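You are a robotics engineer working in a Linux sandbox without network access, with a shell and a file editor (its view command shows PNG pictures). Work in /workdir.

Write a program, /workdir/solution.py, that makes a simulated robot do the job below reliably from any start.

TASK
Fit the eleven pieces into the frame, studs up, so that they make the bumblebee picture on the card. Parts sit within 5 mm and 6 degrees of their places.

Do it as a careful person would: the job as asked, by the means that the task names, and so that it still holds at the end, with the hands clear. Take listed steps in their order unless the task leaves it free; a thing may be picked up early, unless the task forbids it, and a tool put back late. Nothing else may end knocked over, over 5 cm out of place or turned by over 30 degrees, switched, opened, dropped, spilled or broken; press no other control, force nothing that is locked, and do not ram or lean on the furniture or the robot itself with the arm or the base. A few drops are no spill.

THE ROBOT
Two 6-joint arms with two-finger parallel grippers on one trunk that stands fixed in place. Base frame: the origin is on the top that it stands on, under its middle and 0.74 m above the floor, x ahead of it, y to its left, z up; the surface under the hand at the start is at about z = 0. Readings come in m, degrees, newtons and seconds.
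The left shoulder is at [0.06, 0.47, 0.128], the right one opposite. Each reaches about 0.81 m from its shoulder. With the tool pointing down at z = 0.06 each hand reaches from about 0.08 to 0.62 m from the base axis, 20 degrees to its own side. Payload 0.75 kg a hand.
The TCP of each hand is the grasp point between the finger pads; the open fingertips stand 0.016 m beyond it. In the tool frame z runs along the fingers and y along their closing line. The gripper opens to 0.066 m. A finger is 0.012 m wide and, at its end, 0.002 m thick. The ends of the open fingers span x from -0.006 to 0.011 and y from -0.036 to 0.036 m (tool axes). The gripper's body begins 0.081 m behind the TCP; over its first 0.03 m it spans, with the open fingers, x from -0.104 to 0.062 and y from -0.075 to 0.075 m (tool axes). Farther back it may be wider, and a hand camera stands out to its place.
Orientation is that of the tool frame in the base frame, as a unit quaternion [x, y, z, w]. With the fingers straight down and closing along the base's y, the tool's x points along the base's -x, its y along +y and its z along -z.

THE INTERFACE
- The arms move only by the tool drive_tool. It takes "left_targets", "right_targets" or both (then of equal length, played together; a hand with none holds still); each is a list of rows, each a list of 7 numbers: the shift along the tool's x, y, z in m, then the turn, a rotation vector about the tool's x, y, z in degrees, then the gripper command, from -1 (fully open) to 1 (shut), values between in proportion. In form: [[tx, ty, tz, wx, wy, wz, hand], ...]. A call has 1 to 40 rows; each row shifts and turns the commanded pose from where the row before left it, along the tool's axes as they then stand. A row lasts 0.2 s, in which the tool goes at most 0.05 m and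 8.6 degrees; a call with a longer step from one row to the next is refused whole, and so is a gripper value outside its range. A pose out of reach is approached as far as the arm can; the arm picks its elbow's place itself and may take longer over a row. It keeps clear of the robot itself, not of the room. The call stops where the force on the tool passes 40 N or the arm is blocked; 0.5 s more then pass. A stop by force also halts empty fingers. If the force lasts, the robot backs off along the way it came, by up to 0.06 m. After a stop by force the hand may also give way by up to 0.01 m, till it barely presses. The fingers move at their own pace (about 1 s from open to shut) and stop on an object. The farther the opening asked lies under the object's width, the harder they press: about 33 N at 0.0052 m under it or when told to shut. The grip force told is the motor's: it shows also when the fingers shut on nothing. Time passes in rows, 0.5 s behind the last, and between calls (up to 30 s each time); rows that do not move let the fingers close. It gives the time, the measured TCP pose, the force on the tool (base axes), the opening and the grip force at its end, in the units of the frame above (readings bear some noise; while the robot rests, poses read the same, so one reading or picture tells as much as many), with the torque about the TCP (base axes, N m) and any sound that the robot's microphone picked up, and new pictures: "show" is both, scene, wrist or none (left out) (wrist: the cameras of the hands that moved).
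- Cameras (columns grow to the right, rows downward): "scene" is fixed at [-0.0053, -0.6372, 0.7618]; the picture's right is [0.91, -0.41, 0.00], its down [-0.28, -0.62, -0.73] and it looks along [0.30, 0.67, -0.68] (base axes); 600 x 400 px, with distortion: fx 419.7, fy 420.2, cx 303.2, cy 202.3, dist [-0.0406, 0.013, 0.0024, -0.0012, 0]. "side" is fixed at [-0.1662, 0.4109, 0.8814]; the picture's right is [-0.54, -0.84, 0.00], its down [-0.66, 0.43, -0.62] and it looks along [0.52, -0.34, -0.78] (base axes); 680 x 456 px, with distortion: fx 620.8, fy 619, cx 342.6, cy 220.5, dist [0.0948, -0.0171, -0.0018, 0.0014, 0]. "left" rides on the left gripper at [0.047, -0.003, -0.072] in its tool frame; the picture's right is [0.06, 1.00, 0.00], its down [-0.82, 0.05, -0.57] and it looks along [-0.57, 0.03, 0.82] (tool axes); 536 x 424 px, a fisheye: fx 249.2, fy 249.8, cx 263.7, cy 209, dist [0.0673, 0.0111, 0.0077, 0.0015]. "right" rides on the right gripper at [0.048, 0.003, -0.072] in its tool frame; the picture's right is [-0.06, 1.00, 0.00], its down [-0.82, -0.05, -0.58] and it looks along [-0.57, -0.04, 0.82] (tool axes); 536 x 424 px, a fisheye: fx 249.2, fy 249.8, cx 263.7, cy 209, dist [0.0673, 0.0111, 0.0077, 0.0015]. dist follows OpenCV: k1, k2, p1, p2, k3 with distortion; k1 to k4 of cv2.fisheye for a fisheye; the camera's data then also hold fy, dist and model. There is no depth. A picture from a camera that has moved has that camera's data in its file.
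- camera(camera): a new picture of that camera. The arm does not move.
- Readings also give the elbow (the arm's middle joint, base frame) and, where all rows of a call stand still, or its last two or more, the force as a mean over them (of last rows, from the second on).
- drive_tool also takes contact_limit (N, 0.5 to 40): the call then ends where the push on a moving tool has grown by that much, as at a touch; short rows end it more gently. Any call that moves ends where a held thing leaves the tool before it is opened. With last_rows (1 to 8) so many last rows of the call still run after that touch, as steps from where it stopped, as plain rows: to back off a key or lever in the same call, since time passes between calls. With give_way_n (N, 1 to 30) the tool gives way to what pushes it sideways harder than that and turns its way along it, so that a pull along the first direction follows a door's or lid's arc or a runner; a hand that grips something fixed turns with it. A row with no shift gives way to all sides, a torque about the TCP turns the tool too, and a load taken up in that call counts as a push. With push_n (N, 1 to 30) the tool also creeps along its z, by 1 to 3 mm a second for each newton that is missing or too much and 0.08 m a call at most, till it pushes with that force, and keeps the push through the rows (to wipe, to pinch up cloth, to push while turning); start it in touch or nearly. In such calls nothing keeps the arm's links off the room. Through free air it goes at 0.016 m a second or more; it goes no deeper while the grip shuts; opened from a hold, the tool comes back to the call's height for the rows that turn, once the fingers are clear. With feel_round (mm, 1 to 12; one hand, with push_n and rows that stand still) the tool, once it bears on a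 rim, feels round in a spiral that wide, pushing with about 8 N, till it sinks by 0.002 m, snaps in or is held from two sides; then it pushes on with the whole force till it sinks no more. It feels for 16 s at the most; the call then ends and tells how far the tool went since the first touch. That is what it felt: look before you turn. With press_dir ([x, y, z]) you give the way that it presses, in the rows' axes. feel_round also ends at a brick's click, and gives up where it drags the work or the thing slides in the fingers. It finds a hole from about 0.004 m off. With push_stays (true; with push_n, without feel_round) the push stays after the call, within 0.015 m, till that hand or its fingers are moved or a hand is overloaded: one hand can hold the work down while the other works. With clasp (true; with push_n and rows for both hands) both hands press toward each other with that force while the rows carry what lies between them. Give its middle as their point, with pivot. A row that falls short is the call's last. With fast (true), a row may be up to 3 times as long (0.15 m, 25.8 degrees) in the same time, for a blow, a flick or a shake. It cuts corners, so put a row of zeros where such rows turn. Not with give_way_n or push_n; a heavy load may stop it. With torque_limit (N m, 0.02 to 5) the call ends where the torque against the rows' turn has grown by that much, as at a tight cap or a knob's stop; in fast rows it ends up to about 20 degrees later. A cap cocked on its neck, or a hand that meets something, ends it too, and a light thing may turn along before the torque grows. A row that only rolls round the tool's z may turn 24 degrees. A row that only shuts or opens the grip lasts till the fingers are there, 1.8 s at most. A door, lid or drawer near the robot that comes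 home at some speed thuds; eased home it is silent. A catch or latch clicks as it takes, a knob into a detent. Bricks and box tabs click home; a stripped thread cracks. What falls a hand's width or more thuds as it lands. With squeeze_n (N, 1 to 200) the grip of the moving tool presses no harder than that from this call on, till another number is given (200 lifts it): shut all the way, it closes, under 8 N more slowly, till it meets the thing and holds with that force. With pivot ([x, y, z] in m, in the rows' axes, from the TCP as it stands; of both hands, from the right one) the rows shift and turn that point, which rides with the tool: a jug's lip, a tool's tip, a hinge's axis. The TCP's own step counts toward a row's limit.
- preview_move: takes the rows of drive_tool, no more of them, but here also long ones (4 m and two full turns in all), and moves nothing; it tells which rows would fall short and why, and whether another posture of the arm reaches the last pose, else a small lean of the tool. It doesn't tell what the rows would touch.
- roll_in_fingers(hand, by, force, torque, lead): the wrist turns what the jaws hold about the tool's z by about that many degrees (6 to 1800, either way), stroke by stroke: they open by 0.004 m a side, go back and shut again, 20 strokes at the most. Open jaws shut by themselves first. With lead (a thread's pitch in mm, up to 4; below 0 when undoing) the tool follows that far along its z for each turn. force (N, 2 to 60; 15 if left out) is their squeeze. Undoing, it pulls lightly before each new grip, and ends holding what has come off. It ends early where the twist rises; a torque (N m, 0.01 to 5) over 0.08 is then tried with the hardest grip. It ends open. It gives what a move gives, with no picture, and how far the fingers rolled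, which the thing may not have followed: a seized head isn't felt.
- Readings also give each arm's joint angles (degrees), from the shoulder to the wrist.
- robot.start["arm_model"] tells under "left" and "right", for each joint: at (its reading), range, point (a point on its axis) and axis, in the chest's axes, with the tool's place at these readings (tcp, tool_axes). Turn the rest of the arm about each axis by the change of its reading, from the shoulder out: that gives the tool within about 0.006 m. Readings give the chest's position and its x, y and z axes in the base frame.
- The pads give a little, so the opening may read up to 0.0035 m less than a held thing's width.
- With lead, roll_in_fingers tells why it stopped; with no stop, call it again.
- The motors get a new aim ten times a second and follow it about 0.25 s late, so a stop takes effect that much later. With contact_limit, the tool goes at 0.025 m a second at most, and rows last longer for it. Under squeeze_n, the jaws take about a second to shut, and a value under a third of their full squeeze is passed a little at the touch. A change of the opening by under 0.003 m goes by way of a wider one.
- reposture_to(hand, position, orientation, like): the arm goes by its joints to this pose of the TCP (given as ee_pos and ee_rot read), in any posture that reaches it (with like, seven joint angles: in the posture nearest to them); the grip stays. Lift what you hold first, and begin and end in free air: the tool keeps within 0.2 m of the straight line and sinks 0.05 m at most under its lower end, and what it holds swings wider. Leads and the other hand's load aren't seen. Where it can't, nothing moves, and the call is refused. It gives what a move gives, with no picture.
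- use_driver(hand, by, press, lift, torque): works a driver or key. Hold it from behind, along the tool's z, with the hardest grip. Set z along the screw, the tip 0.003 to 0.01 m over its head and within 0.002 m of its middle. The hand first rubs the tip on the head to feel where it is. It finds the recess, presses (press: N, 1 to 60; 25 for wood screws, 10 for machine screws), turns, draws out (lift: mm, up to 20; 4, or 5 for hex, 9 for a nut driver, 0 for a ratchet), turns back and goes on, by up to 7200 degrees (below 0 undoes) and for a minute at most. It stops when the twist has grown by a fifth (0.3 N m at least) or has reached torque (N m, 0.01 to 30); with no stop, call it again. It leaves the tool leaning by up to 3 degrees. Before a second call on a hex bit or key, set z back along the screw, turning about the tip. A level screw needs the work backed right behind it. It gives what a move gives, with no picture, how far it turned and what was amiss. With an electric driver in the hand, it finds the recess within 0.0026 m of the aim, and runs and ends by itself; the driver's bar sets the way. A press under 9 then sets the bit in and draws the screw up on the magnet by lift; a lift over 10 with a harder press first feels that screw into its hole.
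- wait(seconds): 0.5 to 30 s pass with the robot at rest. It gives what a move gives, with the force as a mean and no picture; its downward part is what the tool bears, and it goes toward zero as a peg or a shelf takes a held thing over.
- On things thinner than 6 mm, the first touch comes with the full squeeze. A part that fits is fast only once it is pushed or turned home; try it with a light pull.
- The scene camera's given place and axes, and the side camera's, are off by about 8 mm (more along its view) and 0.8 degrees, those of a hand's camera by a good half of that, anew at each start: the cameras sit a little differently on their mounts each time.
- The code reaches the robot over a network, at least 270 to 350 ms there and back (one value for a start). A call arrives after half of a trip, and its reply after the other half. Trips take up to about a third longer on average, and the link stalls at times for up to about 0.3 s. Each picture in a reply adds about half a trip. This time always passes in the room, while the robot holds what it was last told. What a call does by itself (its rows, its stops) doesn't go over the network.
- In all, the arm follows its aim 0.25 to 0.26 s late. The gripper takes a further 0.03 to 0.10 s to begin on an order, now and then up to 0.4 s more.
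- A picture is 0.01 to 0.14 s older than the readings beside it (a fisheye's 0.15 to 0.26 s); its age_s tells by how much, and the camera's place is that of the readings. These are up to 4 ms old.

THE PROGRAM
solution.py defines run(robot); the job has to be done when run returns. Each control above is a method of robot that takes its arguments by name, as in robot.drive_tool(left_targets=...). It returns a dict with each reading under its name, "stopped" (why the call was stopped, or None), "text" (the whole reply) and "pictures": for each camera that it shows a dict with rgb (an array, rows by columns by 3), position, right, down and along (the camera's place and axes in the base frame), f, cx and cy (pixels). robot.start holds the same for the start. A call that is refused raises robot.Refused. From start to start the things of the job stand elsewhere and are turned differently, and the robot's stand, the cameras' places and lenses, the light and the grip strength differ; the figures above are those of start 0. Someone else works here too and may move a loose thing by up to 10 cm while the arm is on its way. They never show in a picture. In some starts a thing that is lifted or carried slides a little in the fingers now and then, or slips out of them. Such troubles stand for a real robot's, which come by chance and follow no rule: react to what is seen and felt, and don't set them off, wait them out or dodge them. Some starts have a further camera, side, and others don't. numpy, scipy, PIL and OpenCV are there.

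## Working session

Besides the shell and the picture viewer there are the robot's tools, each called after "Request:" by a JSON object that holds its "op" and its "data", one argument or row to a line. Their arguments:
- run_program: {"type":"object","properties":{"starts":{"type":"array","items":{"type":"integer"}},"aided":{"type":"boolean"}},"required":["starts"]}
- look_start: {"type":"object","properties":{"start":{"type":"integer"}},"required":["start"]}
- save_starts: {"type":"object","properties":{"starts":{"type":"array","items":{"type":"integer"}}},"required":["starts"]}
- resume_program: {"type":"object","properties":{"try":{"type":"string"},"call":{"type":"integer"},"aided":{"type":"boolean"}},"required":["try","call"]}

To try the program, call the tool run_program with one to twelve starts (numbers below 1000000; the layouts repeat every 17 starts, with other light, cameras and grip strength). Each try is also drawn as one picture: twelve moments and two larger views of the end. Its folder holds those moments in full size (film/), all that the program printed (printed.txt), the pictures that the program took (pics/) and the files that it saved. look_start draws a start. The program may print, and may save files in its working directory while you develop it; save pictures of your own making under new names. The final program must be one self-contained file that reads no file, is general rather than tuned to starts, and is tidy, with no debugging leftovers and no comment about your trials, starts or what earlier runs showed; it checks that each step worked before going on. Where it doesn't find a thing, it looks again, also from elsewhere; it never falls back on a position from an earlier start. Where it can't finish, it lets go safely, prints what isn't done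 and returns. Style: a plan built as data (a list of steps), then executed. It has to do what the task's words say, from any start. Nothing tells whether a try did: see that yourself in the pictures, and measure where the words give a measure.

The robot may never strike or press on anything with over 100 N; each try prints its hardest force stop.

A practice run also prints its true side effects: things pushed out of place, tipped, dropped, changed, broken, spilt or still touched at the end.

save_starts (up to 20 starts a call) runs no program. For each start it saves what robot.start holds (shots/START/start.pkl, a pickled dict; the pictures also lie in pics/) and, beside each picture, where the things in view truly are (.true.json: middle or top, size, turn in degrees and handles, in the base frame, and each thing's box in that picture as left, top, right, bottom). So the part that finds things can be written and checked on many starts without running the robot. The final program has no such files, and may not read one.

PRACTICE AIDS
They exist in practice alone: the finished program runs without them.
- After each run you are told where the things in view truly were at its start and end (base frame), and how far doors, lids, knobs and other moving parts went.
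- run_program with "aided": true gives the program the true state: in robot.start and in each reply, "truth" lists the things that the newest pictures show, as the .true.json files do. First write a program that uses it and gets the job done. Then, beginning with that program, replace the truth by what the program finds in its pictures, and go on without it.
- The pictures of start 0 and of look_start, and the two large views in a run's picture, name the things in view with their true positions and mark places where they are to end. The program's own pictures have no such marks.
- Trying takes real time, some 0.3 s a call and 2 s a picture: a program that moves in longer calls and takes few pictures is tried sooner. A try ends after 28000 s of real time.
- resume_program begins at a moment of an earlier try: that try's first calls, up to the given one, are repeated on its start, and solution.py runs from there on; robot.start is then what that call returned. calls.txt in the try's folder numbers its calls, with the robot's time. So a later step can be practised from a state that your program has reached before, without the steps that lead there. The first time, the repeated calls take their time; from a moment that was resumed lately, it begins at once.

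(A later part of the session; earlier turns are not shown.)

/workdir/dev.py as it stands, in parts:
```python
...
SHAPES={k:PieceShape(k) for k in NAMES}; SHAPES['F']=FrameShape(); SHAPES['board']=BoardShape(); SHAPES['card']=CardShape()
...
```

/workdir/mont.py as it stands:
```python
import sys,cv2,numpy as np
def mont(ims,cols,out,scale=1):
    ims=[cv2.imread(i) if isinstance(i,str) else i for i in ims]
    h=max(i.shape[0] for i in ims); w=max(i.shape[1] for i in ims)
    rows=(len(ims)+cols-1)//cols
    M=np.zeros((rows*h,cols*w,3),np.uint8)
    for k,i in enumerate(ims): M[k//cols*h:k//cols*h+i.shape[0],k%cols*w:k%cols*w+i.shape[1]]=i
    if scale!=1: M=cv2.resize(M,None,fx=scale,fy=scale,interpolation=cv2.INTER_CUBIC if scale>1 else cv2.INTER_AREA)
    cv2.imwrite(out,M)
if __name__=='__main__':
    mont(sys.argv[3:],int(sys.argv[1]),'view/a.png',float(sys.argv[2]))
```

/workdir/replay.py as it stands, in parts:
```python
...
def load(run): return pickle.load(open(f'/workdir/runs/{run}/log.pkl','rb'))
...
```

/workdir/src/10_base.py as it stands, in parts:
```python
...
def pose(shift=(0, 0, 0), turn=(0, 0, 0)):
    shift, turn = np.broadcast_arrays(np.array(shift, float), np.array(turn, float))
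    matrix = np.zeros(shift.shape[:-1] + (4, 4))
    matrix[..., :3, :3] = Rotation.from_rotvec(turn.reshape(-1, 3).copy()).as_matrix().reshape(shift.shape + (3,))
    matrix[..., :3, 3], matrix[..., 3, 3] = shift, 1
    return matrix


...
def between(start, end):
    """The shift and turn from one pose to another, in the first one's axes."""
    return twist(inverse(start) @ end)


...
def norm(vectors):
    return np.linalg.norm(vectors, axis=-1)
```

Request:
{"op": "run_program", "data": {
  "starts": [10,19,32,40,41,42,43,44,45],
  "aided": true
}}

```text
start 10: the program ran to its end; ended at 884 s after 405 calls; force stops 0; side effects: none; picture: runs/012_start10/film.png
truly, at the start (base frame, m): mosaic frame middle [0.307, 0.061, 0.018], turned -96.0 degrees; hooked mosaic piece middle [0.45, 0.38, 0.018], turned 0.0 degrees; chunky mosaic piece middle [0.073, -0.25, 0.009], turned 149.0 degrees; square mosaic piece middle [0.235, 0.289, 0.018], turned -85.0 degrees; large corner mosaic piece middle [0.655, -0.242, 0.009], turned 106.0 degrees; long stepped mosaic piece middle [0.24, -0.265, 0.018], turned -90.0 degrees; pronged mosaic piece middle [0.345, 0.245, 0.018], turned 180.0 degrees; straight mosaic piece middle [0.463, 0.042, 0.018], turned -63.0 degrees; short stepped mosaic piece middle [0.338, -0.235, 0.018], turned 138.0 degrees; small corner mosaic piece middle [0.461, 0.267, 0.018], turned -23.0 degrees; branched mosaic piece middle [0.556, 0.389, 0.009], turned 74.0 degrees; notched mosaic piece middle [0.363, 0.378, 0.018], turned 133.0 degrees; grey project board middle [0.345, 0.055, 0.007], turned -90.0 degrees
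truly, at the end (base frame, m): mosaic frame middle [0.307, 0.061, 0.018], turned -96.0 degrees; hooked mosaic piece middle [0.351, 0.127, 0.026], turned -97.0 degrees; chunky mosaic piece middle [0.347, 0.104, 0.026], turned -97.0 degrees; square mosaic piece middle [0.354, 0.055, 0.026], turned -97.0 degrees; large corner mosaic piece middle [0.336, -0.003, 0.026], turned -96.0 degrees; long stepped mosaic piece middle [0.328, 0.034, 0.026], turned -96.0 degrees; pronged mosaic piece middle [0.287, -0.009, 0.026], turned -96.0 degrees; straight mosaic piece middle [0.3, 0.109, 0.026], turned -96.0 degrees; short stepped mosaic piece middle [0.282, 0.051, 0.026], turned -96.0 degrees; small corner mosaic piece middle [0.268, 0.136, 0.026], turned -96.0 degrees; branched mosaic piece middle [0.263, 0.089, 0.026], turned -96.0 degrees; notched mosaic piece middle [0.253, 0.006, 0.026], turned -96.0 degrees; red t-shirt middle [0.315, 0.749, 0.024], its own corners (two of the hem, then the upper outer ends) [[0.345, 0.756, 0.001], [0.323, 0.768, 0.001], [0.266, 0.725, 0.001], [0.331, 0.829, 0.007]], the middle of its top edge [0.316, 0.688, 0.01], 23% lying open; teal t-shirt middle [0.072, 0.758, 0.028], its own corners (two of the hem, then the upper outer ends) [[0.037, 0.796, 0.002], [0.097, 0.783, 0.002], [0.114, 0.823, 0.011], [0.006, 0.736, 0.001]], the middle of its top edge [0.098, 0.702, 0.015], 20% lying open
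Trouble: the left arm did not get there: stopped in row 10 (left hand): the held thing left the tool; the commanded pose is now the measured one.
Trouble: the large corner piece does not show.
All eleven pieces lie in their places.
t=884 pics 113

start 19: the program ran to its end; ended at 668 s after 343 calls; force stops 0; side effects: none; picture: runs/012_start19/film.png
truly, at the start (base frame, m): mosaic frame middle [0.33, 0.017, 0.018], turned 85.0 degrees; hooked mosaic piece middle [0.507, 0.389, 0.009], turned -168.0 degrees; chunky mosaic piece middle [-0.001, -0.223, 0.009], turned -89.0 degrees; square mosaic piece middle [0.075, 0.077, 0.009], turned -128.0 degrees; large corner mosaic piece middle [0.325, -0.289, 0.018], turned 87.0 degrees; long stepped mosaic piece middle [0.213, -0.197, 0.018], turned 107.0 degrees; pronged mosaic piece middle [0.246, 0.198, 0.018], turned 98.0 degrees; straight mosaic piece middle [0.426, -0.264, 0.018], turned 87.0 degrees; short stepped mosaic piece middle [0.336, -0.193, 0.018], turned -38.0 degrees; small corner mosaic piece middle [0.376, 0.181, 0.018], turned 175.0 degrees; branched mosaic piece middle [0.487, 0.281, 0.009], turned 96.0 degrees; notched mosaic piece middle [0.092, 0.289, 0.009], turned -55.0 degrees; grey project board middle [0.295, 0.005, 0.007], turned -90.0 degrees; picture card middle [0.58, 0.005, 0.133], turned -90.0 degrees
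truly, at the end (base frame, m): mosaic frame middle [0.33, 0.017, 0.018], turned 85.0 degrees; hooked mosaic piece middle [0.29, -0.051, 0.026], turned 85.0 degrees; chunky mosaic piece middle [0.291, -0.027, 0.026], turned 85.0 degrees; square mosaic piece middle [0.283, 0.021, 0.026], turned 85.0 degrees; large corner mosaic piece middle [0.299, 0.079, 0.026], turned 85.0 degrees; long stepped mosaic piece middle [0.308, 0.043, 0.026], turned 85.0 degrees; pronged mosaic piece middle [0.348, 0.087, 0.026], turned 86.0 degrees; straight mosaic piece middle [0.339, -0.031, 0.026], turned 85.0 degrees; short stepped mosaic piece middle [0.355, 0.027, 0.026], turned 86.0 degrees; small corner mosaic piece middle [0.372, -0.058, 0.026], turned 85.0 degrees; branched mosaic piece middle [0.376, -0.01, 0.026], turned 85.0 degrees; notched mosaic piece middle [0.383, 0.073, 0.026], turned 86.0 degrees; red t-shirt middle [0.265, 0.699, 0.024], its own corners (two of the hem, then the upper outer ends) [[0.295, 0.706, 0.001], [0.273, 0.718, 0.001], [0.216, 0.675, 0.001], [0.281, 0.779, 0.007]], the middle of its top edge [0.266, 0.638, 0.01], 23% lying open; teal t-shirt middle [0.022, 0.708, 0.028], its own corners (two of the hem, then the upper outer ends) [[-0.013, 0.746, 0.002], [0.047, 0.733, 0.002], [0.064, 0.773, 0.011], [-0.044, 0.686, 0.001]], the middle of its top edge [0.048, 0.652, 0.015], 20% lying open
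All eleven pieces lie in their places.
t=668 pics 96

start 32: the program ran to its end; ended at 713 s after 345 calls; force stops 0; side effects: none; picture: runs/012_start32/film.png
truly, at the start (base frame, m): mosaic frame middle [0.375, 0.021, 0.018], turned 94.0 degrees; hooked mosaic piece middle [0.436, 0.263, 0.018], turned 3.0 degrees; chunky mosaic piece middle [0.149, 0.058, 0.009], turned -1.0 degrees; square mosaic piece middle [0.219, 0.054, 0.018], turned -179.0 degrees; large corner mosaic piece middle [0.582, -0.348, 0.009], turned 160.0 degrees; long stepped mosaic piece middle [0.25, -0.338, 0.018], turned 112.0 degrees; pronged mosaic piece middle [0.345, 0.195, 0.018], turned 180.0 degrees; straight mosaic piece middle [0.441, -0.238, 0.018], turned 164.0 degrees; short stepped mosaic piece middle [0.354, -0.227, 0.018], turned -89.0 degrees; small corner mosaic piece middle [0.525, 0.284, 0.009], turned -140.0 degrees; branched mosaic piece middle [0.306, 0.34, 0.018], turned -55.0 degrees; notched mosaic piece middle [0.244, 0.208, 0.018], turned 4.0 degrees; grey project board middle [0.345, 0.005, 0.007], turned -90.0 degrees; picture card middle [0.63, 0.005, 0.133], turned -90.0 degrees
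truly, at the end (base frame, m): mosaic frame middle [0.375, 0.021, 0.018], turned 94.0 degrees; hooked mosaic piece middle [0.345, -0.052, 0.026], turned 94.0 degrees; chunky mosaic piece middle [0.343, -0.029, 0.026], turned 94.0 degrees; square mosaic piece middle [0.328, 0.018, 0.026], turned 94.0 degrees; large corner mosaic piece middle [0.335, 0.078, 0.026], turned 93.0 degrees; long stepped mosaic piece middle [0.35, 0.043, 0.026], turned 94.0 degrees; pronged mosaic piece middle [0.383, 0.093, 0.026], turned 94.0 degrees; straight mosaic piece middle [0.391, -0.025, 0.026], turned 94.0 degrees; short stepped mosaic piece middle [0.399, 0.035, 0.026], turned 94.0 degrees; small corner mosaic piece middle [0.428, -0.046, 0.026], turned 94.0 degrees; branched mosaic piece middle [0.425, 0.002, 0.026], turned 94.0 degrees; notched mosaic piece middle [0.419, 0.085, 0.026], turned 94.0 degrees; red t-shirt middle [0.315, 0.699, 0.024], its own corners (two of the hem, then the upper outer ends) [[0.345, 0.706, 0.001], [0.323, 0.718, 0.001], [0.266, 0.675, 0.001], [0.331, 0.779, 0.007]], the middle of its top edge [0.316, 0.638, 0.01], 23% lying open; teal t-shirt middle [0.072, 0.708, 0.028], its own corners (two of the hem, then the upper outer ends) [[0.037, 0.746, 0.002], [0.097, 0.733, 0.002], [0.114, 0.773, 0.011], [0.006, 0.686, 0.001]], the middle of its top edge [0.098, 0.652, 0.015], 20% lying open
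All eleven pieces lie in their places.
t=713 pics 98

start 40: the program ran to its end; ended at 914 s after 454 calls; force stops 0; side effects: none; picture: runs/012_start40/film.png
truly, at the start (base frame, m): mosaic frame middle [0.4, -0.007, 0.018], turned -92.0 degrees; hooked mosaic piece middle [0.424, 0.349, 0.018], turned 19.0 degrees; chunky mosaic piece middle [0.268, -0.189, 0.018], turned -125.0 degrees; square mosaic piece middle [0.243, 0.318, 0.018], turned -74.0 degrees; large corner mosaic piece middle [0.449, -0.342, 0.018], turned 164.0 degrees; long stepped mosaic piece middle [0.242, -0.318, 0.018], turned -90.0 degrees; pronged mosaic piece middle [0.333, 0.217, 0.018], turned 70.0 degrees; straight mosaic piece middle [0.091, -0.182, 0.009], turned -100.0 degrees; short stepped mosaic piece middle [0.319, -0.285, 0.018], turned 127.0 degrees; small corner mosaic piece middle [0.103, 0.186, 0.009], turned -166.0 degrees; branched mosaic piece middle [0.448, 0.235, 0.018], turned -9.0 degrees; notched mosaic piece middle [0.227, 0.452, 0.009], turned -150.0 degrees
truly, at the end (base frame, m): mosaic frame middle [0.4, -0.007, 0.018], turned -92.0 degrees; hooked mosaic piece middle [0.437, 0.064, 0.026], turned -91.0 degrees; chunky mosaic piece middle [0.436, 0.04, 0.026], turned -91.0 degrees; square mosaic piece middle [0.448, -0.008, 0.026], turned -91.0 degrees; large corner mosaic piece middle [0.434, -0.069, 0.026], turned -92.0 degrees; long stepped mosaic piece middle [0.423, -0.032, 0.026], turned -91.0 degrees; pronged mosaic piece middle [0.386, -0.08, 0.026], turned -91.0 degrees; straight mosaic piece middle [0.389, 0.039, 0.026], turned -91.0 degrees; short stepped mosaic piece middle [0.376, -0.02, 0.026], turned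 -91.0 degrees; small corner mosaic piece middle [0.354, 0.065, 0.026], turned -90.0 degrees; branched mosaic piece middle [0.353, 0.017, 0.026], turned -91.0 degrees; notched mosaic piece middle [0.35, -0.067, 0.026], turned -92.0 degrees; red t-shirt middle [0.315, 0.699, 0.024], its own corners (two of the hem, then the upper outer ends) [[0.345, 0.706, 0.001], [0.323, 0.718, 0.001], [0.266, 0.675, 0.001], [0.331, 0.779, 0.007]], the middle of its top edge [0.316, 0.638, 0.01], 23% lying open; teal t-shirt middle [0.072, 0.708, 0.028], its own corners (two of the hem, then the upper outer ends) [[0.037, 0.746, 0.002], [0.097, 0.733, 0.002], [0.114, 0.773, 0.011], [0.006, 0.686, 0.001]], the middle of its top edge [0.098, 0.652, 0.015], 20% lying open
Trouble: staged drop.
Trouble: staged drop.
Trouble: the short stepped piece does not show.
Trouble: staged drop.
All eleven pieces lie in their places.
t=914 pics 123

start 41: the program ran to its end; ended at 1097 s after 514 calls; force stops 0; side effects: none; picture: runs/012_start41/film.png
truly, at the start (base frame, m): mosaic frame middle [0.265, 0.005, 0.018], turned -90.0 degrees; hooked mosaic piece middle [0.479, 0.397, 0.009], turned 119.0 degrees; chunky mosaic piece middle [0.149, -0.179, 0.018], turned 54.0 degrees; square mosaic piece middle [0.129, 0.261, 0.018], turned -123.0 degrees; large corner mosaic piece middle [0.345, -0.32, 0.018], turned -90.0 degrees; long stepped mosaic piece middle [0.333, -0.459, 0.009], turned 17.0 degrees; pronged mosaic piece middle [0.245, 0.195, 0.018], turned -180.0 degrees; straight mosaic piece middle [0.217, -0.332, 0.018], turned -142.0 degrees; short stepped mosaic piece middle [0.236, -0.239, 0.018], turned -81.0 degrees; small corner mosaic piece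 middle [0.339, 0.23, 0.018], turned 107.0 degrees; branched mosaic piece middle [0.245, 0.325, 0.018], turned -90.0 degrees; notched mosaic piece middle [0.162, 0.332, 0.018], turned 177.0 degrees
truly, at the end (base frame, m): mosaic frame middle [0.265, 0.006, 0.018], turned -90.0 degrees; hooked mosaic piece middle [0.3, 0.076, 0.026], turned -89.0 degrees; chunky mosaic piece middle [0.3, 0.053, 0.026], turned -90.0 degrees; square mosaic piece middle [0.312, 0.005, 0.026], turned -90.0 degrees; large corner mosaic piece middle [0.301, -0.054, 0.026], turned -90.0 degrees; long stepped mosaic piece middle [0.288, -0.019, 0.026], turned -90.0 degrees; pronged mosaic piece middle [0.253, -0.066, 0.026], turned -91.0 degrees; straight mosaic piece middle [0.252, 0.054, 0.026], turned -90.0 degrees; short stepped mosaic piece middle [0.241, -0.005, 0.026], turned -89.0 degrees; small corner mosaic piece middle [0.217, 0.077, 0.026], turned -90.0 degrees; branched mosaic piece middle [0.217, 0.03, 0.026], turned -89.0 degrees; notched mosaic piece middle [0.216, -0.053, 0.026], turned -90.0 degrees; red t-shirt middle [0.215, 0.699, 0.024], its own corners (two of the hem, then the upper outer ends) [[0.245, 0.706, 0.001], [0.223, 0.718, 0.001], [0.166, 0.675, 0.001], [0.231, 0.779, 0.007]], the middle of its top edge [0.216, 0.638, 0.01], 23% lying open; teal t-shirt middle [-0.028, 0.708, 0.028], its own corners (two of the hem, then the upper outer ends) [[-0.063, 0.746, 0.002], [-0.003, 0.733, 0.002], [0.014, 0.773, 0.011], [-0.094, 0.686, 0.001]], the middle of its top edge [-0.002, 0.652, 0.015], 20% lying open
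Trouble: staged drop.
Trouble: the square piece does not show.
Trouble: staged drop.
Trouble: the square piece does not show.
Trouble: no hand can grip or nudge the large corner piece where it lies.
Trouble: the right hand is empty.
Trouble: the fingers have no room beside the large corner piece.
Trouble: staged drop.
All eleven pieces lie in their places.
t=1097 pics 142

start 42: the program ran to its end; ended at 797 s after 413 calls; force stops 0; side effects: none; picture: runs/012_start42/film.png
truly, at the start (base frame, m): mosaic frame middle [0.304, 0.01, 0.018], turned 167.0 degrees; hooked mosaic piece middle [0.383, 0.295, 0.018], turned -114.0 degrees; chunky mosaic piece middle [0.047, -0.141, 0.009], turned 40.0 degrees; square mosaic piece middle [0.108, -0.045, 0.009], turned -6.0 degrees; large corner mosaic piece middle [0.489, -0.415, 0.009], turned 118.0 degrees; long stepped mosaic piece middle [0.1, -0.328, 0.009], turned -136.0 degrees; pronged mosaic piece middle [0.18, 0.242, 0.018], turned -80.0 degrees; straight mosaic piece middle [0.243, -0.156, 0.018], turned 11.0 degrees; short stepped mosaic piece middle [0.299, -0.297, 0.018], turned -94.0 degrees; small corner mosaic piece middle [0.4, 0.19, 0.018], turned 0.0 degrees; branched mosaic piece middle [0.28, 0.342, 0.018], turned -67.0 degrees; notched mosaic piece middle [0.072, 0.281, 0.009], turned 5.0 degrees; grey project board middle [0.295, 0.005, 0.007], turned -90.0 degrees; picture card middle [0.58, 0.005, 0.133], turned -90.0 degrees
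truly, at the end (base frame, m): mosaic frame middle [0.304, 0.01, 0.018], turned 167.0 degrees; hooked mosaic piece middle [0.365, -0.039, 0.026], turned 167.0 degrees; chunky mosaic piece middle [0.342, -0.033, 0.026], turned 167.0 degrees; square mosaic piece middle [0.293, -0.035, 0.026], turned 167.0 degrees; large corner mosaic piece middle [0.238, -0.01, 0.026], turned 166.0 degrees; long stepped mosaic piece middle [0.275, -0.006, 0.026], turned 167.0 degrees; pronged mosaic piece middle [0.237, 0.039, 0.026], turned 167.0 degrees; straight mosaic piece middle [0.352, 0.013, 0.026], turned 167.0 degrees; short stepped mosaic piece middle [0.297, 0.038, 0.026], turned 167.0 degrees; small corner mosaic piece middle [0.383, 0.042, 0.026], turned 167.0 degrees; branched mosaic piece middle [0.337, 0.053, 0.026], turned 167.0 degrees; notched mosaic piece middle [0.256, 0.071, 0.026], turned 167.0 degrees; red t-shirt middle [0.265, 0.699, 0.024], its own corners (two of the hem, then the upper outer ends) [[0.295, 0.706, 0.001], [0.273, 0.718, 0.001], [0.216, 0.676, 0.001], [0.281, 0.779, 0.007]], the middle of its top edge [0.266, 0.638, 0.01], 23% lying open; teal t-shirt middle [0.022, 0.708, 0.028], its own corners (two of the hem, then the upper outer ends) [[-0.013, 0.746, 0.002], [0.047, 0.733, 0.002], [0.063, 0.773, 0.011], [-0.044, 0.686, 0.001]], the middle of its top edge [0.048, 0.652, 0.015], 20% lying open
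Trouble: staged drop.
Trouble: staged drop.
Trouble: staged drop.
All eleven pieces lie in their places.
t=797 pics 113

start 43: the program ran to its end; ended at 987 s after 479 calls; force stops 0; side effects: none; picture: runs/012_start43/film.png
truly, at the start (base frame, m): mosaic frame middle [0.315, 0.005, 0.018], turned -90.0 degrees; hooked mosaic piece middle [0.317, 0.325, 0.018], turned 15.0 degrees; chunky mosaic piece middle [0.271, -0.161, 0.018], turned 91.0 degrees; square mosaic piece middle [0.174, 0.208, 0.018], turned -126.0 degrees; large corner mosaic piece middle [0.395, -0.32, 0.018], turned -90.0 degrees; long stepped mosaic piece middle [0.029, -0.157, 0.009], turned 64.0 degrees; pronged mosaic piece middle [0.326, 0.188, 0.018], turned 143.0 degrees; straight mosaic piece middle [0.382, -0.205, 0.018], turned 64.0 degrees; short stepped mosaic piece middle [0.277, -0.275, 0.018], turned -91.0 degrees; small corner mosaic piece middle [0.42, 0.27, 0.018], turned -167.0 degrees; branched mosaic piece middle [0.173, 0.066, 0.018], turned -78.0 degrees; notched mosaic piece middle [0.204, 0.296, 0.018], turned 174.0 degrees; grey project board middle [0.295, 0.005, 0.007], turned -90.0 degrees; picture card middle [0.572, 0.011, 0.133], turned -89.0 degrees
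truly, at the end (base frame, m): mosaic frame middle [0.315, 0.005, 0.018], turned -90.0 degrees; hooked mosaic piece middle [0.349, 0.076, 0.026], turned -90.0 degrees; chunky mosaic piece middle [0.35, 0.053, 0.026], turned -90.0 degrees; square mosaic piece middle [0.363, 0.005, 0.026], turned -89.0 degrees; large corner mosaic piece middle [0.349, -0.055, 0.026], turned -90.0 degrees; long stepped mosaic piece middle [0.338, -0.019, 0.026], turned -90.0 degrees; pronged mosaic piece middle [0.302, -0.067, 0.026], turned -90.0 degrees; straight mosaic piece middle [0.302, 0.052, 0.026], turned -90.0 degrees; short stepped mosaic piece middle [0.291, -0.007, 0.026], turned -90.0 degrees; small corner mosaic piece middle [0.267, 0.075, 0.026], turned -90.0 degrees; branched mosaic piece middle [0.267, 0.028, 0.026], turned -90.0 degrees; notched mosaic piece middle [0.266, -0.055, 0.026], turned -90.0 degrees
Trouble: the left arm did not get there: stopped in row 11 (left hand): the held thing left the tool; the commanded pose is now the measured one.
Trouble: the pronged piece is not where it was seen before.
Trouble: staged drop.
Trouble: the right arm did not get there: stopped in row 9 (right hand): the held thing left the tool; the commanded pose is now the measured one.
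Trouble: the right arm did not get there: stopped in row 1 (right hand): the held thing left the tool; the commanded pose is now the measured one.
Trouble: the chunky piece does not show.
Trouble: staged drop.
Trouble: staged drop.
All eleven pieces lie in their places.
t=987 pics 128

start 44: the program ran to its end; ended at 995 s after 464 calls; force stops 0; side effects: none; picture: runs/012_start44/film.png
truly, at the start (base frame, m): mosaic frame middle [0.307, 0.061, 0.018], turned -96.0 degrees; hooked mosaic piece middle [0.45, 0.38, 0.018], turned 0.0 degrees; chunky mosaic piece middle [0.073, -0.25, 0.009], turned 149.0 degrees; square mosaic piece middle [0.235, 0.289, 0.018], turned -85.0 degrees; large corner mosaic piece middle [0.655, -0.242, 0.009], turned 106.0 degrees; long stepped mosaic piece middle [0.24, -0.265, 0.018], turned -90.0 degrees; pronged mosaic piece middle [0.345, 0.245, 0.018], turned 180.0 degrees; straight mosaic piece middle [0.463, 0.042, 0.018], turned -63.0 degrees; short stepped mosaic piece middle [0.338, -0.235, 0.018], turned 138.0 degrees; small corner mosaic piece middle [0.461, 0.267, 0.018], turned -23.0 degrees; branched mosaic piece middle [0.556, 0.389, 0.009], turned 74.0 degrees; notched mosaic piece middle [0.363, 0.378, 0.018], turned 133.0 degrees; red t-shirt middle [0.315, 0.749, 0.024], its own corners (two of the hem, then the upper outer ends) [[0.345, 0.756, 0.001], [0.323, 0.768, 0.001], [0.266, 0.725, 0.001], [0.331, 0.829, 0.007]], the middle of its top edge [0.316, 0.688, 0.01], 23% lying open; teal t-shirt middle [0.072, 0.758, 0.028], its own corners (two of the hem, then the upper outer ends) [[0.037, 0.796, 0.002], [0.097, 0.783, 0.002], [0.114, 0.823, 0.011], [0.006, 0.736, 0.001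]], the middle of its top edge [0.098, 0.702, 0.015], 20% lying open
truly, at the end (base frame, m): mosaic frame middle [0.307, 0.061, 0.018], turned -96.0 degrees; hooked mosaic piece middle [0.351, 0.127, 0.026], turned -97.0 degrees; chunky mosaic piece middle [0.348, 0.104, 0.026], turned -97.0 degrees; square mosaic piece middle [0.354, 0.056, 0.026], turned -97.0 degrees; large corner mosaic piece middle [0.336, -0.002, 0.026], turned -97.0 degrees; long stepped mosaic piece middle [0.328, 0.034, 0.026], turned -96.0 degrees; pronged mosaic piece middle [0.287, -0.009, 0.026], turned -96.0 degrees; straight mosaic piece middle [0.3, 0.109, 0.026], turned -96.0 degrees; short stepped mosaic piece middle [0.282, 0.051, 0.026], turned -96.0 degrees; small corner mosaic piece middle [0.268, 0.136, 0.026], turned -96.0 degrees; branched mosaic piece middle [0.262, 0.089, 0.026], turned -96.0 degrees; notched mosaic piece middle [0.253, 0.006, 0.026], turned -96.0 degrees; red t-shirt middle [0.315, 0.749, 0.024], its own corners (two of the hem, then the upper outer ends) [[0.345, 0.756, 0.001], [0.323, 0.768, 0.001], [0.266, 0.725, 0.001], [0.331, 0.829, 0.007]], the middle of its top edge [0.316, 0.688, 0.01], 23% lying open; teal t-shirt middle [0.072, 0.758, 0.028], its own corners (two of the hem, then the upper outer ends) [[0.037, 0.796, 0.002], [0.097, 0.783, 0.002], [0.114, 0.823, 0.011], [0.006, 0.736, 0.001]], the middle of its top edge [0.098, 0.702, 0.015], 20% lying open
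Trouble: staged drop.
Trouble: staged drop.
Trouble: the short stepped piece does not show.
Trouble: staged drop.
Trouble: the right arm did not get there: stopped in row 17 (right hand): the held thing left the tool; the commanded pose is now the measured one.
All eleven pieces lie in their places.
t=995 pics 127

start 45: the program ran to its end; ended at 738 s after 382 calls; force stops 0; side effects: none; picture: runs/012_start45/film.png
truly, at the start (base frame, m): mosaic frame middle [0.303, -0.009, 0.018], turned -93.0 degrees; hooked mosaic piece middle [0.425, 0.299, 0.018], turned 43.0 degrees; chunky mosaic piece middle [0.444, -0.058, 0.018], turned 158.0 degrees; square mosaic piece middle [0.122, 0.027, 0.009], turned 15.0 degrees; large corner mosaic piece middle [0.388, -0.286, 0.018], turned -28.0 degrees; long stepped mosaic piece middle [0.251, -0.245, 0.018], turned -173.0 degrees; pronged mosaic piece middle [0.317, 0.218, 0.018], turned -78.0 degrees; straight mosaic piece middle [0.568, -0.302, 0.009], turned 90.0 degrees; short stepped mosaic piece middle [0.118, -0.17, 0.009], turned -5.0 degrees; small corner mosaic piece middle [0.414, 0.208, 0.018], turned -148.0 degrees; branched mosaic piece middle [0.544, 0.334, 0.009], turned -110.0 degrees; notched mosaic piece middle [0.264, 0.339, 0.018], turned 135.0 degrees; grey project board middle [0.345, 0.005, 0.007], turned -90.0 degrees; picture card middle [0.63, 0.005, 0.133], turned -90.0 degrees
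truly, at the end (base frame, m): mosaic frame middle [0.303, -0.009, 0.018], turned -93.0 degrees; hooked mosaic piece middle [0.341, 0.06, 0.026], turned -93.0 degrees; chunky mosaic piece middle [0.34, 0.036, 0.026], turned -93.0 degrees; square mosaic piece middle [0.35, -0.012, 0.026], turned -93.0 degrees; large corner mosaic piece middle [0.335, -0.071, 0.026], turned -93.0 degrees; long stepped mosaic piece middle [0.325, -0.035, 0.026], turned -93.0 degrees; pronged mosaic piece middle [0.287, -0.081, 0.026], turned -93.0 degrees; straight mosaic piece middle [0.293, 0.038, 0.026], turned -93.0 degrees; short stepped mosaic piece middle [0.278, -0.021, 0.026], turned -93.0 degrees; small corner mosaic piece middle [0.259, 0.064, 0.026], turned -93.0 degrees; branched mosaic piece middle [0.257, 0.016, 0.026], turned -93.0 degrees; notched mosaic piece middle [0.252, -0.067, 0.026], turned -93.0 degrees; red t-shirt middle [0.315, 0.699, 0.024], its own corners (two of the hem, then the upper outer ends) [[0.345, 0.706, 0.001], [0.323, 0.718, 0.001], [0.266, 0.675, 0.001], [0.331, 0.779, 0.007]], the middle of its top edge [0.316, 0.638, 0.01], 23% lying open; teal t-shirt middle [0.072, 0.708, 0.028], its own corners (two of the hem, then the upper outer ends) [[0.037, 0.746, 0.002], [0.097, 0.733, 0.002], [0.114, 0.773, 0.011], [0.006, 0.686, 0.001]], the middle of its top edge [0.098, 0.652, 0.015], 20% lying open
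Trouble: staged drop.
Trouble: staged drop.
Trouble: staged drop.
Trouble: the square piece does not show.
All eleven pieces lie in their places.
t=737 pics 112
```

```bash
cd /workdir && cp -r src old/src_012 && export OMP_NUM_THREADS=1 OPENBLAS_NUM_THREADS=1 && cat > final.py <<'E'
"""true end state of aided runs: worst shift, turn, tilt"""
from dev import *
import glob
for f in sorted(glob.glob('runs/%s*/log.pkl'%sys.argv[1])):
    T={}; tilt={}
    for e in pickle.load(open(f,'rb')):
        if e['tag']=='pic' and e.get('raw'):
            T.update(e['truth'])
            for r in e['raw']: tilt[r['name']]=r.get('tilt',0) if 'mosaic' in r['name'] else 0
    O=np.array([between(T['F']@pose(SHAPES[k].home),T[k]) for k in NAMES])
    print(f[5:-8],'shift %.1f z %.1f..%.1f turn %.1f tilt %d'%(norm(O[:,:2]).max(),O[:,2].min(),O[:,2].max(),np.abs(O[:,5]).max()/DEG,max(tilt.values())))
E
python final.py 012; grep -hE "TROUBLE|RIGHT|FALLEN|MISSING|TUMBLE|NUDGE|NOGRIP|FAULTS|sound" runs/012_start{10,40,41}/trace.txt | cut -c1-260
```

```text
012_start10 shift 2.0 z -1.0..-1.0 turn 1.0 tilt 0
012_start19 shift 2.2 z -1.0..-1.0 turn 1.0 tilt 0
012_start32 shift 1.7 z -1.0..-1.0 turn 1.0 tilt 0
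012_start40 shift 2.5 z -1.0..-1.0 turn 2.0 tilt 0
012_start41 shift 2.2 z -1.0..-1.0 turn 1.0 tilt 0
012_start42 shift 3.0 z -1.0..-1.0 turn 1.0 tilt 0
012_start43 shift 2.2 z -1.0..-1.0 turn 1.0 tilt 0
012_start44 shift 2.0 z -1.0..-1.0 turn 1.0 tilt 0
012_start45 shift 2.0 z -1.0..-1.0 turn 0.0 tilt 0
   0.0 FAULTS {}
  61.9 TROUBLE the left arm did not get there: stopped in row 10 (left hand): the held thing left the tool; the commanded pose is now the measured one
 577.0   look#77 r F189/228 T48/71 O!0/3 hand moved [-2.3  2.7  2.4]  MISSING L true [326.   1.  80.] tilt 48 10.4s
 577.0 TROUBLE the large corner piece does not show
   0.0 FAULTS {np.str_('P'): ('tumble', 0.53, 61, -90, 114), np.str_('N'): ('tumble', 0.76, 53, -90, 115), np.str_('L'): ('tumble', 0.14, 51, 0, 102)}
  61.1 TUMBLE N 33 [ 323.   57.  111. -130.   42.]
  64.2 TROUBLE staged drop
  68.9   look#12 l F243/256 P!17/17 B52/52 N96/115 hand moved [-0.3  0.3  0.9]  FALLEN N at [374. 134.  40.] slant 82 true [373. 135.  42.] tilt 82 6.8s
  68.9 RIGHT N left w23 open 41 at [24. 17. 11.] hand slant 27 lean -15 z 50 from [367. 138.  38.  59.  82.] | rest [420. 150.  13.   0.  10.] hand slant 50 lean -0 z 27 0.3s
  74.8   look#13 l F107/125 H58/58 P145/151 B104/106 N46/46 hand moved [-1.  -0.1  0. ]  FALLEN N at [373. 134.  40.] slant 82 true [373. 135.  42.] tilt 82 3.2s
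  81.2   look#14 l F68/104 H!12/12 P132/135 B103/104 N52/59 hand moved [-0.1 -1.   0.4]  FALLEN N at [373. 134.  40.] slant 82 true [373. 135.  42.] tilt 82 3.6s
 249.8 TUMBLE P 41 [ 321.  -23.   99. -120.   41.]
 253.1 TROUBLE staged drop
 321.2   look#45 r C122/132 L!2/2 G63/65 hand moved [ 0.5  0.6 -0.6]  MISSING O true [ 369. -223.   18.] tilt 0 glimpse [ 370. -230.   24.] 4.2s
 321.2 TROUBLE the short stepped piece does not show
 638.2 TUMBLE L 31 [ 447. -319.   93.  115.   41.]
 641.1 TROUBLE staged drop
   0.0 FAULTS {np.str_('C'): ('tumble', 0.4, 71, 90, 119), np.str_('S'): ('tumble', 0.87, 61, 0, 113), np.str_('P'): ('tumble', 0.98, 82, 90, 92)}
 119.7 TUMBLE P 32 [250. -64.  86. -70.  37.]
 122.9 TROUBLE staged drop
 509.9   look#73 l S!5/126 hand moved [0. 0. 0.]  MISSING S true [161. 309.  18.] tilt 0 glimpse [163. 298.  44.] 3.3s
 509.9 TROUBLE the square piece does not show
 538.8 TUMBLE S 31 [ 294.   45.  103. -151.   30.]
 541.8 TROUBLE staged drop
 545.0   look#78 l F159/170 S113/118 L86/92 G100/111 P!1/1 T91/104 O77/78 M23/23 B124/124 N42/42 hand moved [ 1.1  3.7 -0.8]  off [ -28.8    6.3   21.  -164.   -43.8   -1.4] true [-29.   8.  -1.  29.] FALLEN S at [322.  35.  31.] slant 170 true [321.  34.  32.
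 545.0 RIGHT S right w47 open 65 at [15.  0.  5.] hand slant 42 lean -10 z 35 from [320.  34.  39. -61. 170.] | rest [ 330. -126.   32.  -90.   90.] hand slant 45 lean 0 z 48 0.2s
 559.9   look#79 r F49/53 S114/128 L!3/3 G90/92 P22/22 T90/93 O63/67 M!7/7 B45/47 N28/28 hand moved [1.3 0.3 0.9]  off [ -28.9    6.    20.8 -162.7  -43.1   -3.7] true [-29.   8.  -1.  29.] FALLEN S at [322.  35.  31.] slant 168 true [321.  34.  32.] tilt 169 
 564.9   look#80 r F40/55 S102/117 L26/30 G68/71 P!17/17 T35/38 O22/23 M!10/11 N!10/10 hand moved [ 0.1 -0.3 -0.4]  off [ -29.6    5.9   20.8 -163.7  -43.2   -4.3] true [-29.   8.  -1.  29.] FALLEN S at [321.  35.  31.] slant 169 true [321.  34.  32.] tilt 169
 598.1   look#83 r F118/130 L61/98 G79/84 P63/64 T34/36 O62/62 B74/77 N87/87 hand moved [-0.2  0.4 -0.2]  MISSING S true [ 331. -118.   33.] tilt 90 glimpse [ 336. -112.   48.] 4.6s
 606.6   look#84 r F111/112 S35/53 L74/78 G!14/14 P69/69 T!4/4 O91/94 M!4/4 B88/90 N114/114 hand moved [-0.5 -1.3 -0.6]  FALLEN S at [ 334. -120.   57.] slant 105 true [ 331. -118.   33.] tilt 90 4.4s
 606.6 RIGHT S right w47 open 65 at [ -0. -16.   8.] hand slant 23 lean 16 z 73 from [ 334. -112.   59.  175.  105.] | rest [ 330. -146.   22.    0.   35.] hand slant 55 lean 0 z 38 0.3s
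 615.2   look#85 r F83/87 C!4/4 L43/47 G56/56 P69/69 O34/36 N87/87 hand moved [-0.  -0.2 -0.7]  MISSING S true [ 331. -118.   33.] tilt 90 glimpse [ 333. -115.   51.] 3.6s
 615.2 TROUBLE the square piece does not show
 623.0   look#86 r F126/130 L70/70 G25/25 P71/71 T!11/11 O95/97 M!13/13 B112/113 N115/115 hand moved [0.4 0.7 0.2]  MISSING S true [ 331. -118.   33.] tilt 90 glimpse [ 336. -113.   56.] 4.9s
 630.6   look#87 r F97/98 C!37/47 S45/58 L102/103 G31/31 P55/56 T!5/5 O44/55 B33/35 N65/65 hand moved [-1.  -0.5  2.1]  FALLEN S at [ 335. -119.   38.] slant 90 true [ 331. -118.   33.] tilt 90 8.0s
 630.6 RIGHT S left w47 open 65 at [15. -0. 11.] hand slant 45 lean -2 z 53 from [ 335. -127.   39.  169.   90.] | rest [ 300. -150.    9.   90.    0.] hand slant 45 lean 0 z 20 0.3s
 650.3   look#88 l F66/68 C126/132 S35/38 L48/48 G85/96 P43/43 T20/21 O77/84 B!3/4 N!4/4 hand moved [-1.9 -1.4 -0.4]  FALLEN S at [ 332. -118.   34.] slant 91 true [ 331. -118.   33.] tilt 90 2.6s
 657.2   look#89 l F42/47 C89/98 S44/45 L51/51 G56/60 P!3/3 O!8/8 hand moved [-0.  -0.3 -0. ]  FALLEN S at [ 332. -118.   33.] slant 91 true [ 331. -118.   33.] tilt 90 1.8s
 689.1 NOGRIP L [300. -53.  19. -92.   4.]
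 689.1 NUDGE L right start in piece [-49.7  24.2  11.6] slant 165 stroke [ -0.4 -13.    0. ]
 730.9 NOGRIP L [299. -55.  20. -91.   4.]
 730.9 TROUBLE no hand can grip or nudge the large corner piece where it lies
 749.6 TROUBLE the right hand is empty
 766.4 TROUBLE the fingers have no room beside the large corner piece
 865.9 TUMBLE C 31 [226. -86. 116. -32.  36.]
 869.0 TROUBLE staged drop
 873.7   look#113 r F113/116 S58/60 L36/38 G83/84 P67/67 T72/79 O91/91 M48/50 B94/95 N88/88 hand moved [ 0.9 -1.2 -0.8]  MISSING C true [ 231. -175.   18.] tilt 180 glimpse [ 233. -173.   24.] 4.7s
 879.0   look#114 r F129/137 C119/132 S59/66 L50/50 G54/64 P68/68 T62/66 O55/57 B!3/3 N45/45 hand moved [-0.2 -0.2  0.3]  FALLEN C at [ 232. -175.   18.] slant 177 true [ 231. -175.   18.] tilt 180 4.7s
 879.0 RIGHT C right w47 open 65 at [ -0. -25.   6.] hand slant 32 lean -3 z 19 from [ 231. -175.   26.    3.  177.] | rest [ 239. -180.   44.  -90.   80.] hand slant 70 lean 0 z 70 0.2s
 885.9   look#115 r F71/72 C148/151 S57/59 L27/28 G79/79 P67/67 T!12/12 O85/86 B41/41 N118/120 hand moved [ 0.2  0.6 -0.3]  FALLEN C at [ 231. -175.   17.] slant 179 true [ 231. -175.   18.] tilt 180 1.9s
 890.6   look#116 r F41/43 C140/157 S!2/2 G!19/20 P75/75 O!7/7 N104/107 hand moved [-0.1  0.3  0.2]  FALLEN C at [ 232. -175.   17.] slant 179 true [ 231. -175.   18.] tilt 180 1.7s
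 917.2   look#119 r F35/35 S!0/6 L!12/13 G!5/5 P!8/8 O!1/1 N!7/7 hand moved [-0.8  0.  -1.3]  MISSING C true [ 250. -179.   45.] tilt 90 glimpse [ 153. -186.   46.] 3.7s
 925.3   look#120 r F125/135 C86/103 S56/62 L52/53 G55/63 P64/64 T40/41 O26/30 N!19/19 hand moved [0.5 1.4 2.1]  FALLEN C at [ 250. -181.   46.] slant 91 true [ 250. -179.   45.] tilt 90 4.3s
 925.3 RIGHT C right w47 open 65 at [ -0. -13.  10.] hand slant 61 lean 1 z 59 from [ 242. -180.   46.  -91.   91.] | rest [ 240. -180.    9.    0.    0.] hand slant 30 lean 0 z 19 0.2s
 933.5   look#121 r F21/21 C95/107 P!19/19 B!9/9 N45/47 hand moved [-0.2 -0.5 -0.4]  FALLEN C at [ 251. -180.   45.] slant 91 true [ 250. -179.   45.] tilt 90 2.0s
 938.3   look#122 r F27/27 C144/156 P!12/14 O!0/1 B!5/5 N26/28 hand moved [ 0.4 -0.  -0.3]  FALLEN C at [ 251. -180.   44.] slant 90 true [ 250. -179.   45.] tilt 90 1.6s
```

```bash
cd /workdir && awk '$1>545 && $1<640' runs/012_start10/trace.txt | cut -c1-230; echo; awk '$1>680 && $1<850' runs/012_start41/trace.txt | cut -c1-230
```

```text
 554.2   look#74 r C27/28 L143/144 hand moved [ 1.4  0.2 -0.4]  2.5s
 559.0     reach z27: 1 steps, miss [ 0.5 -0.4 -0.1 -0.3 -0.   0.5]
 559.0   look#75 r C!18/21 L140/141 hand moved [-0.3  0.3  0.3]  1.6s
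 562.0     reach z11: 1 steps, miss [-0.6 -0.4  0.1  0.1  0.  -0.1]
 563.5     grip 0 -> 22.0 30.8
 566.1     reach z30: 1 steps, miss [ 0.2 -0.4 -0.3 -0.2 -0.1 -0. ]
 567.4   look#76 r C50/51 L114/114 hand moved [-0.  -0.1 -0.5]  held [-1.   0.   0.3 -0.4 -0.1 -0.5] 2.2s
 577.0   look#77 r F189/228 T48/71 O!0/3 hand moved [-2.3  2.7  2.4]  MISSING L true [326.   1.  80.] tilt 48 10.4s
 577.0 TROUBLE the large corner piece does not show
 587.1     grip 0 -> 21.9 30.6
 589.8   look#78 r F66/68 P32/37 O!2/2 B35/37 N!55/85 hand moved [-0.3 -0.8  0.1]  1.9s
 594.6     reach z19: 1 steps, miss [-1.9  2.   0.   0.2  0.   0.5]
 598.6     reach z10: 2 steps, miss [-1.   2.6  5.3  0.  -0.3 -0.1]
 600.8     grip 31 -> 30.9 0.0
 603.3     reach z46: 1 steps, miss [-0.1 -0.2 -2.7  0.   0.   0. ]
 608.5   look#79 r F198/211 L119/119 G99/101 P82/83 T89/95 O90/91 M81/82 B98/98 N103/103 hand moved [ 0.2  0.2 -0. ]  off [ 0.8  0.3 -0.2  0.1  0.3  0. ] true [ 0.3  0.  -1.  -0. ] 2.4s
 608.5 PLAN L right w23 at [ 0. 24.] tilt 20 lean 0 cost 0.0 open 41 card 164 from [ 333.  -93.    9. -150.    0.] home
 615.7   look#80 r F82/87 L113/113 G88/113 P53/83 T!12/21 N27/43 hand moved [ 0.   0.1 -1.7]  4.6s
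 624.5     reach z35: 2 steps, miss [-0.3 -1.3 -1.7 -0.4  0.2 -0.1]
 624.5   look#81 r F49/49 L107/109 G42/43 P52/73 O!0/4 N!3/3 hand moved [0.7 1.2 0.5]  1.8s
 630.9     reach z20: 3 steps, miss [-0.   0.5 -0.7  0.2  0.4  0.2]
 632.3     grip 0 -> 22.1 31.3
 634.9     reach z38: 1 steps, miss [-0.  -1.1 -0.8  0.1 -0.3 -0.1]
 636.0   look#82 r F79/79 L73/74 G75/82 P68/85 T!5/6 O!37/56 B!12/14 N55/65 hand moved [-0.4 -0.6 -0.1]  held [-0.3  0.   2.2  0.3 -1.   0. ] 2.0s

 682.2     reach z19: 1 steps, miss [-1.  -0.  -0.3 -0.5 -0.8  0.7]
 684.3     reach z10: 1 steps, miss [-1.1 -0.3  1.  -0.9 -0.3  0.1]
 685.6     grip 55 -> 55.1 0.1
 688.1     reach z39: 1 steps, miss [-1.4  1.8 -4.   0.1  0.2  0. ]
 689.1   look#92 l F45/45 C77/92 S109/114 L34/34 P!11/11 N!7/7 hand moved [ 1.   0.1 -0.8]  2.0s
 689.1 NOGRIP L [300. -53.  19. -92.   4.]
 689.1 NUDGE L right start in piece [-49.7  24.2  11.6] slant 165 stroke [ -0.4 -13.    0. ]
 705.1   look#93 r F142/149 S60/67 L51/51 G97/101 P20/20 T102/105 O99/99 M42/42 B108/108 N54/54 hand moved [ 1.7  0.4 -1.3]  off [-0.1 -2.   0.7 -2.9 -2.3 -0.1] true [ 0. -1. -1.  0.] 2.4s
 707.9     grip 2 -> 1.7 0.1
 711.9     reach z42: 1 steps, miss [ 0.1 -0.3 -0.   0.2  0.3 -0.2]
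 714.1     reach z27: 1 steps, miss [ 0.3 -0.6 -0.4 -0.8  0.6 -0.1]
 718.3     reach z27: 2 steps, miss [ 0.1  4.7  4.2  0.7 -0.9 -0.3]
 721.8     reach z27: 2 steps, miss [-0.3  1.2  1.7  0.4 -1.3 -0.1]
 724.5     reach z49: 1 steps, miss [-0.7 -1.  -1.4 -0.5 -0.5 -0.2]
 730.9   look#94 r F185/187 S49/57 L79/79 G86/86 P70/70 T!3/3 O89/89 B70/70 N107/107 hand moved [ 1.2 -0.7 -0.2]  off [ 0.  -2.6  1.6 -2.7 -2.2 -1.2] true [ 0. -2. -1.  0.] 1.8s
 730.9 NOGRIP L [299. -55.  20. -91.   4.]
 730.9 TROUBLE no hand can grip or nudge the large corner piece where it lies
 733.8   look#95 r F186/186 S59/61 L79/79 G88/88 P70/70 T!3/3 O89/89 B74/74 N106/106 hand moved [-0.4  0.2 -0.3]  off [ 0.2 -2.8  2.3 -2.5 -2.1 -1.3] true [ 0. -2. -1.  0.] 1.9s
 733.8 PLAN L right w23 at [ 24. -24.] tilt -0 lean 12 cost 0.0 open 41 card 95 from [299. -55.  20. -91.   3.] [ 180. -240.    9. -120.    0.]
 739.0   look#96 r F112/119 C!7/7 S60/60 L40/40 G89/89 P75/76 T94/98 O95/95 M44/44 B94/94 N93/93 hand moved [-0.7  0.7 -0.3]  off [-0.1 -3.6  2.4 -2.4 -2.1 -1.4] true [ 0. -2. -1.  0.] 2.0s
 744.9     reach z48: 2 steps, miss [-0.8 -1.3 -1.  -0.2  0.3  0.1]
 744.9   look#97 r F85/87 S27/27 L32/32 G74/74 P69/70 T71/75 O95/95 M!13/13 B37/37 N66/66 hand moved [ 0.1 -0.2  0.1]  off [-0.  -4.4  2.6 -2.3 -2.  -1.1] true [ 0. -2. -1.  0.] 2.0s
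 748.0     reach z33: 1 steps, miss [ 0.4  1.1  0.7  0.2  0.6 -0. ]
 749.6 TROUBLE the right hand is empty
 752.1     grip 9 -> 8.1 0.0
 754.8     reach z54: 1 steps, miss [-0.5  0.1  0.2 -0.1 -0.2 -0.2]
 759.5   look#98 r F205/207 S57/60 L98/98 G93/93 P70/70 T!4/4 O91/91 B81/81 N109/109 hand moved [-1.4 -2.  -0.3]  off [-3.6 -1.3  2.4 -2.2 -2.   0. ] true [-4.  0. -1.  1.] 2.1s
 759.5 PLAN L right w23 at [ 24. -24.] tilt -0 lean -12 cost 0.0 open 41 card 120 from [301. -51.  20. -90.   3.] [ 180. -240.    9. -120.    0.]
 766.4   look#99 r F164/166 S121/121 L89/91 G85/91 P69/70 T69/82 O30/31 M21/21 B!15/15 N97/97 hand moved [0.9 1.2 0.1]  off [-4.1 -0.6  0.6 -2.3 -1.6  0.7] true [-4.  0. -1.  1.] 2.0s
 766.4 TROUBLE the fingers have no room beside the large corner piece
 771.4   look#100 r F207/212 S42/42 L74/74 G91/91 P70/70 T!13/13 O95/95 M!3/3 B111/111 N105/105 hand moved [ 0.4 -0.2  0.1]  off [-3.9 -0.4  0.8 -1.7 -1.4  0.6] true [-4.  0. -1.  1.] 2.1s
 771.4 PLAN S right w47 at [12.  0.] tilt 10 lean 0 cost 0.0 open 65 card 97 from [ 300. -152.   10.   91.    0.] home
 774.6   look#101 r F148/171 C130/145 S120/120 L109/109 G90/93 P64/65 T57/63 O75/77 B56/61 N!8/9 hand moved [0.1 0.6 0.2]  2.1s
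 780.9     reach z36: 2 steps, miss [-1.3 -1.4 -0.5 -0.4 -0.3 -0.4]
 780.9   look#102 r F108/124 C60/61 S120/120 L65/65 G78/87 P53/54 O41/42 B25/34 N!4/4 hand moved [0.  0.3 0.4]  1.9s
 783.9     reach z21: 1 steps, miss [ 0.1  1.   0.5 -0.9 -0.1  0.1]
 785.9     grip 0 -> 45.8 26.9
 788.5     reach z41: 1 steps, miss [ 0.4  0.3  0.6  0.2 -0.1  0.4]
 789.5   look#103 r F119/132 C128/141 S100/103 L86/87 G87/89 P25/26 T57/62 O26/26 B!14/14 hand moved [-0.2 -0.3 -0. ]  held [-1.1  0.   0.6 -0.5  1.9  0.2] 2.1s
 796.7   look#104 r F106/106 S96/97 L51/51 G!9/9 P!12/12 T71/85 O80/80 M47/47 B120/120 N22/22 hand moved [ 0.2  0.  -0.6]  off [ 3.   0.4 63.   0.3  0.4  0.1] true [ 3.  0. 62.  0.] held [-1.2  0.1  0.5 -0.3  0.9  0.2] 2.2s
 796.7     entry [-7.7  3.5] room 3.5
 804.9     reach z40: 3 steps, miss [-0.5 -0.2 -0.7  0.1 -0.2  0. ]
 804.9   look#105 r F86/86 S97/97 L76/76 G40/41 P!3/3 T66/79 O69/69 M!11/11 B94/94 N!2/2 hand moved [-0.1 -0.1  0. ]  off [-7.4  1.7 21.1  0.7  0.2  0.3] true [-7.  2. 20.  0.] held [-1.2  0.   0.6  0.3  0.6  0.3] 1.9s
 807.8     reach z31: 1 steps, miss [ 0.7 -0.3 -0.8 -0.3 -0.7 -0.1]
 814.9     reach z31: 4 steps, miss [ 0.8 -0.   1.  -0.9 -0.6  0. ]
 814.9   look#106 r F71/72 S94/96 L72/73 G35/35 P!2/2 T52/60 O78/78 M!10/10 B81/81 N!2/2 hand moved [-0.1  0.3 -0.1]  off [-0.3 -0.4 13.4  0.5 -1.   0.1] true [ 0. -1. 12.  0.] held [-1.2  0.   0.7  0.2  0.6  0.2] 1.9s
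 814.9     entry [-4.4  3.2] room 3.5
 823.2     reach z40: 4 steps, miss [0.4 0.7 1.1 0.2 0.2 0. ]
 823.2   look#107 r F98/98 S95/96 L76/77 G36/38 P!2/2 T65/78 O73/73 M!10/10 B97/97 N!2/2 hand moved [ 0.1 -0.1 -0. ]  off [-5.   2.5 22.7 -0.3  0.1  0. ] true [-4.  2. 21.  0.] held [-1.2  0.   0.6  0.2  0.6  0.3] 1.9s
 826.0     reach z31: 1 steps, miss [ 0.6  0.3  0.9  0.8 -0.2 -0.1]
 832.9     reach z31: 4 steps, miss [ 1.  -0.1  0.1 -0.5  0.5 -0. ]
 832.9   look#108 r F73/74 S95/96 L73/73 G35/36 P!2/2 T52/60 O79/79 M!10/10 B82/82 N!2/2 hand moved [-0.1  0.2  0. ]  off [-0.1 -0.3 12.7 -0.5 -0.4 -0.1] true [ 0.  0. 11.  0.] held [-1.2  0.   0.6  0.2  0.6  0.2] 1.9s
 834.9     grip 55 -> 55.0 0.0
 837.4     reach z62: 1 steps, miss [-0.3  0.2 -0.   0.  -0.1  0.2]
 838.4   look#109 r F121/121 S106/106 L84/84 G71/72 P35/36 T63/74 O78/78 M!18/18 B116/116 N!12/12 hand moved [0.3 0.2 0.4]  off [-0.4 -0.5  0.8 -0.  -0.  -1.1] true [ 0. -1. -1. -1.] 2.0s
 838.4 PLAN C right w47 at [-12. -12.] tilt 20 lean 0 cost 0.0 open 65 card 110 from [ 150. -179.   10.   54.    0.] home
 845.4   look#110 r F71/75 C146/151 L34/35 G42/48 P58/58 O58/61 B57/64 N82/82 hand moved [-1.5 -0.9 -1.3]  2.1s
```

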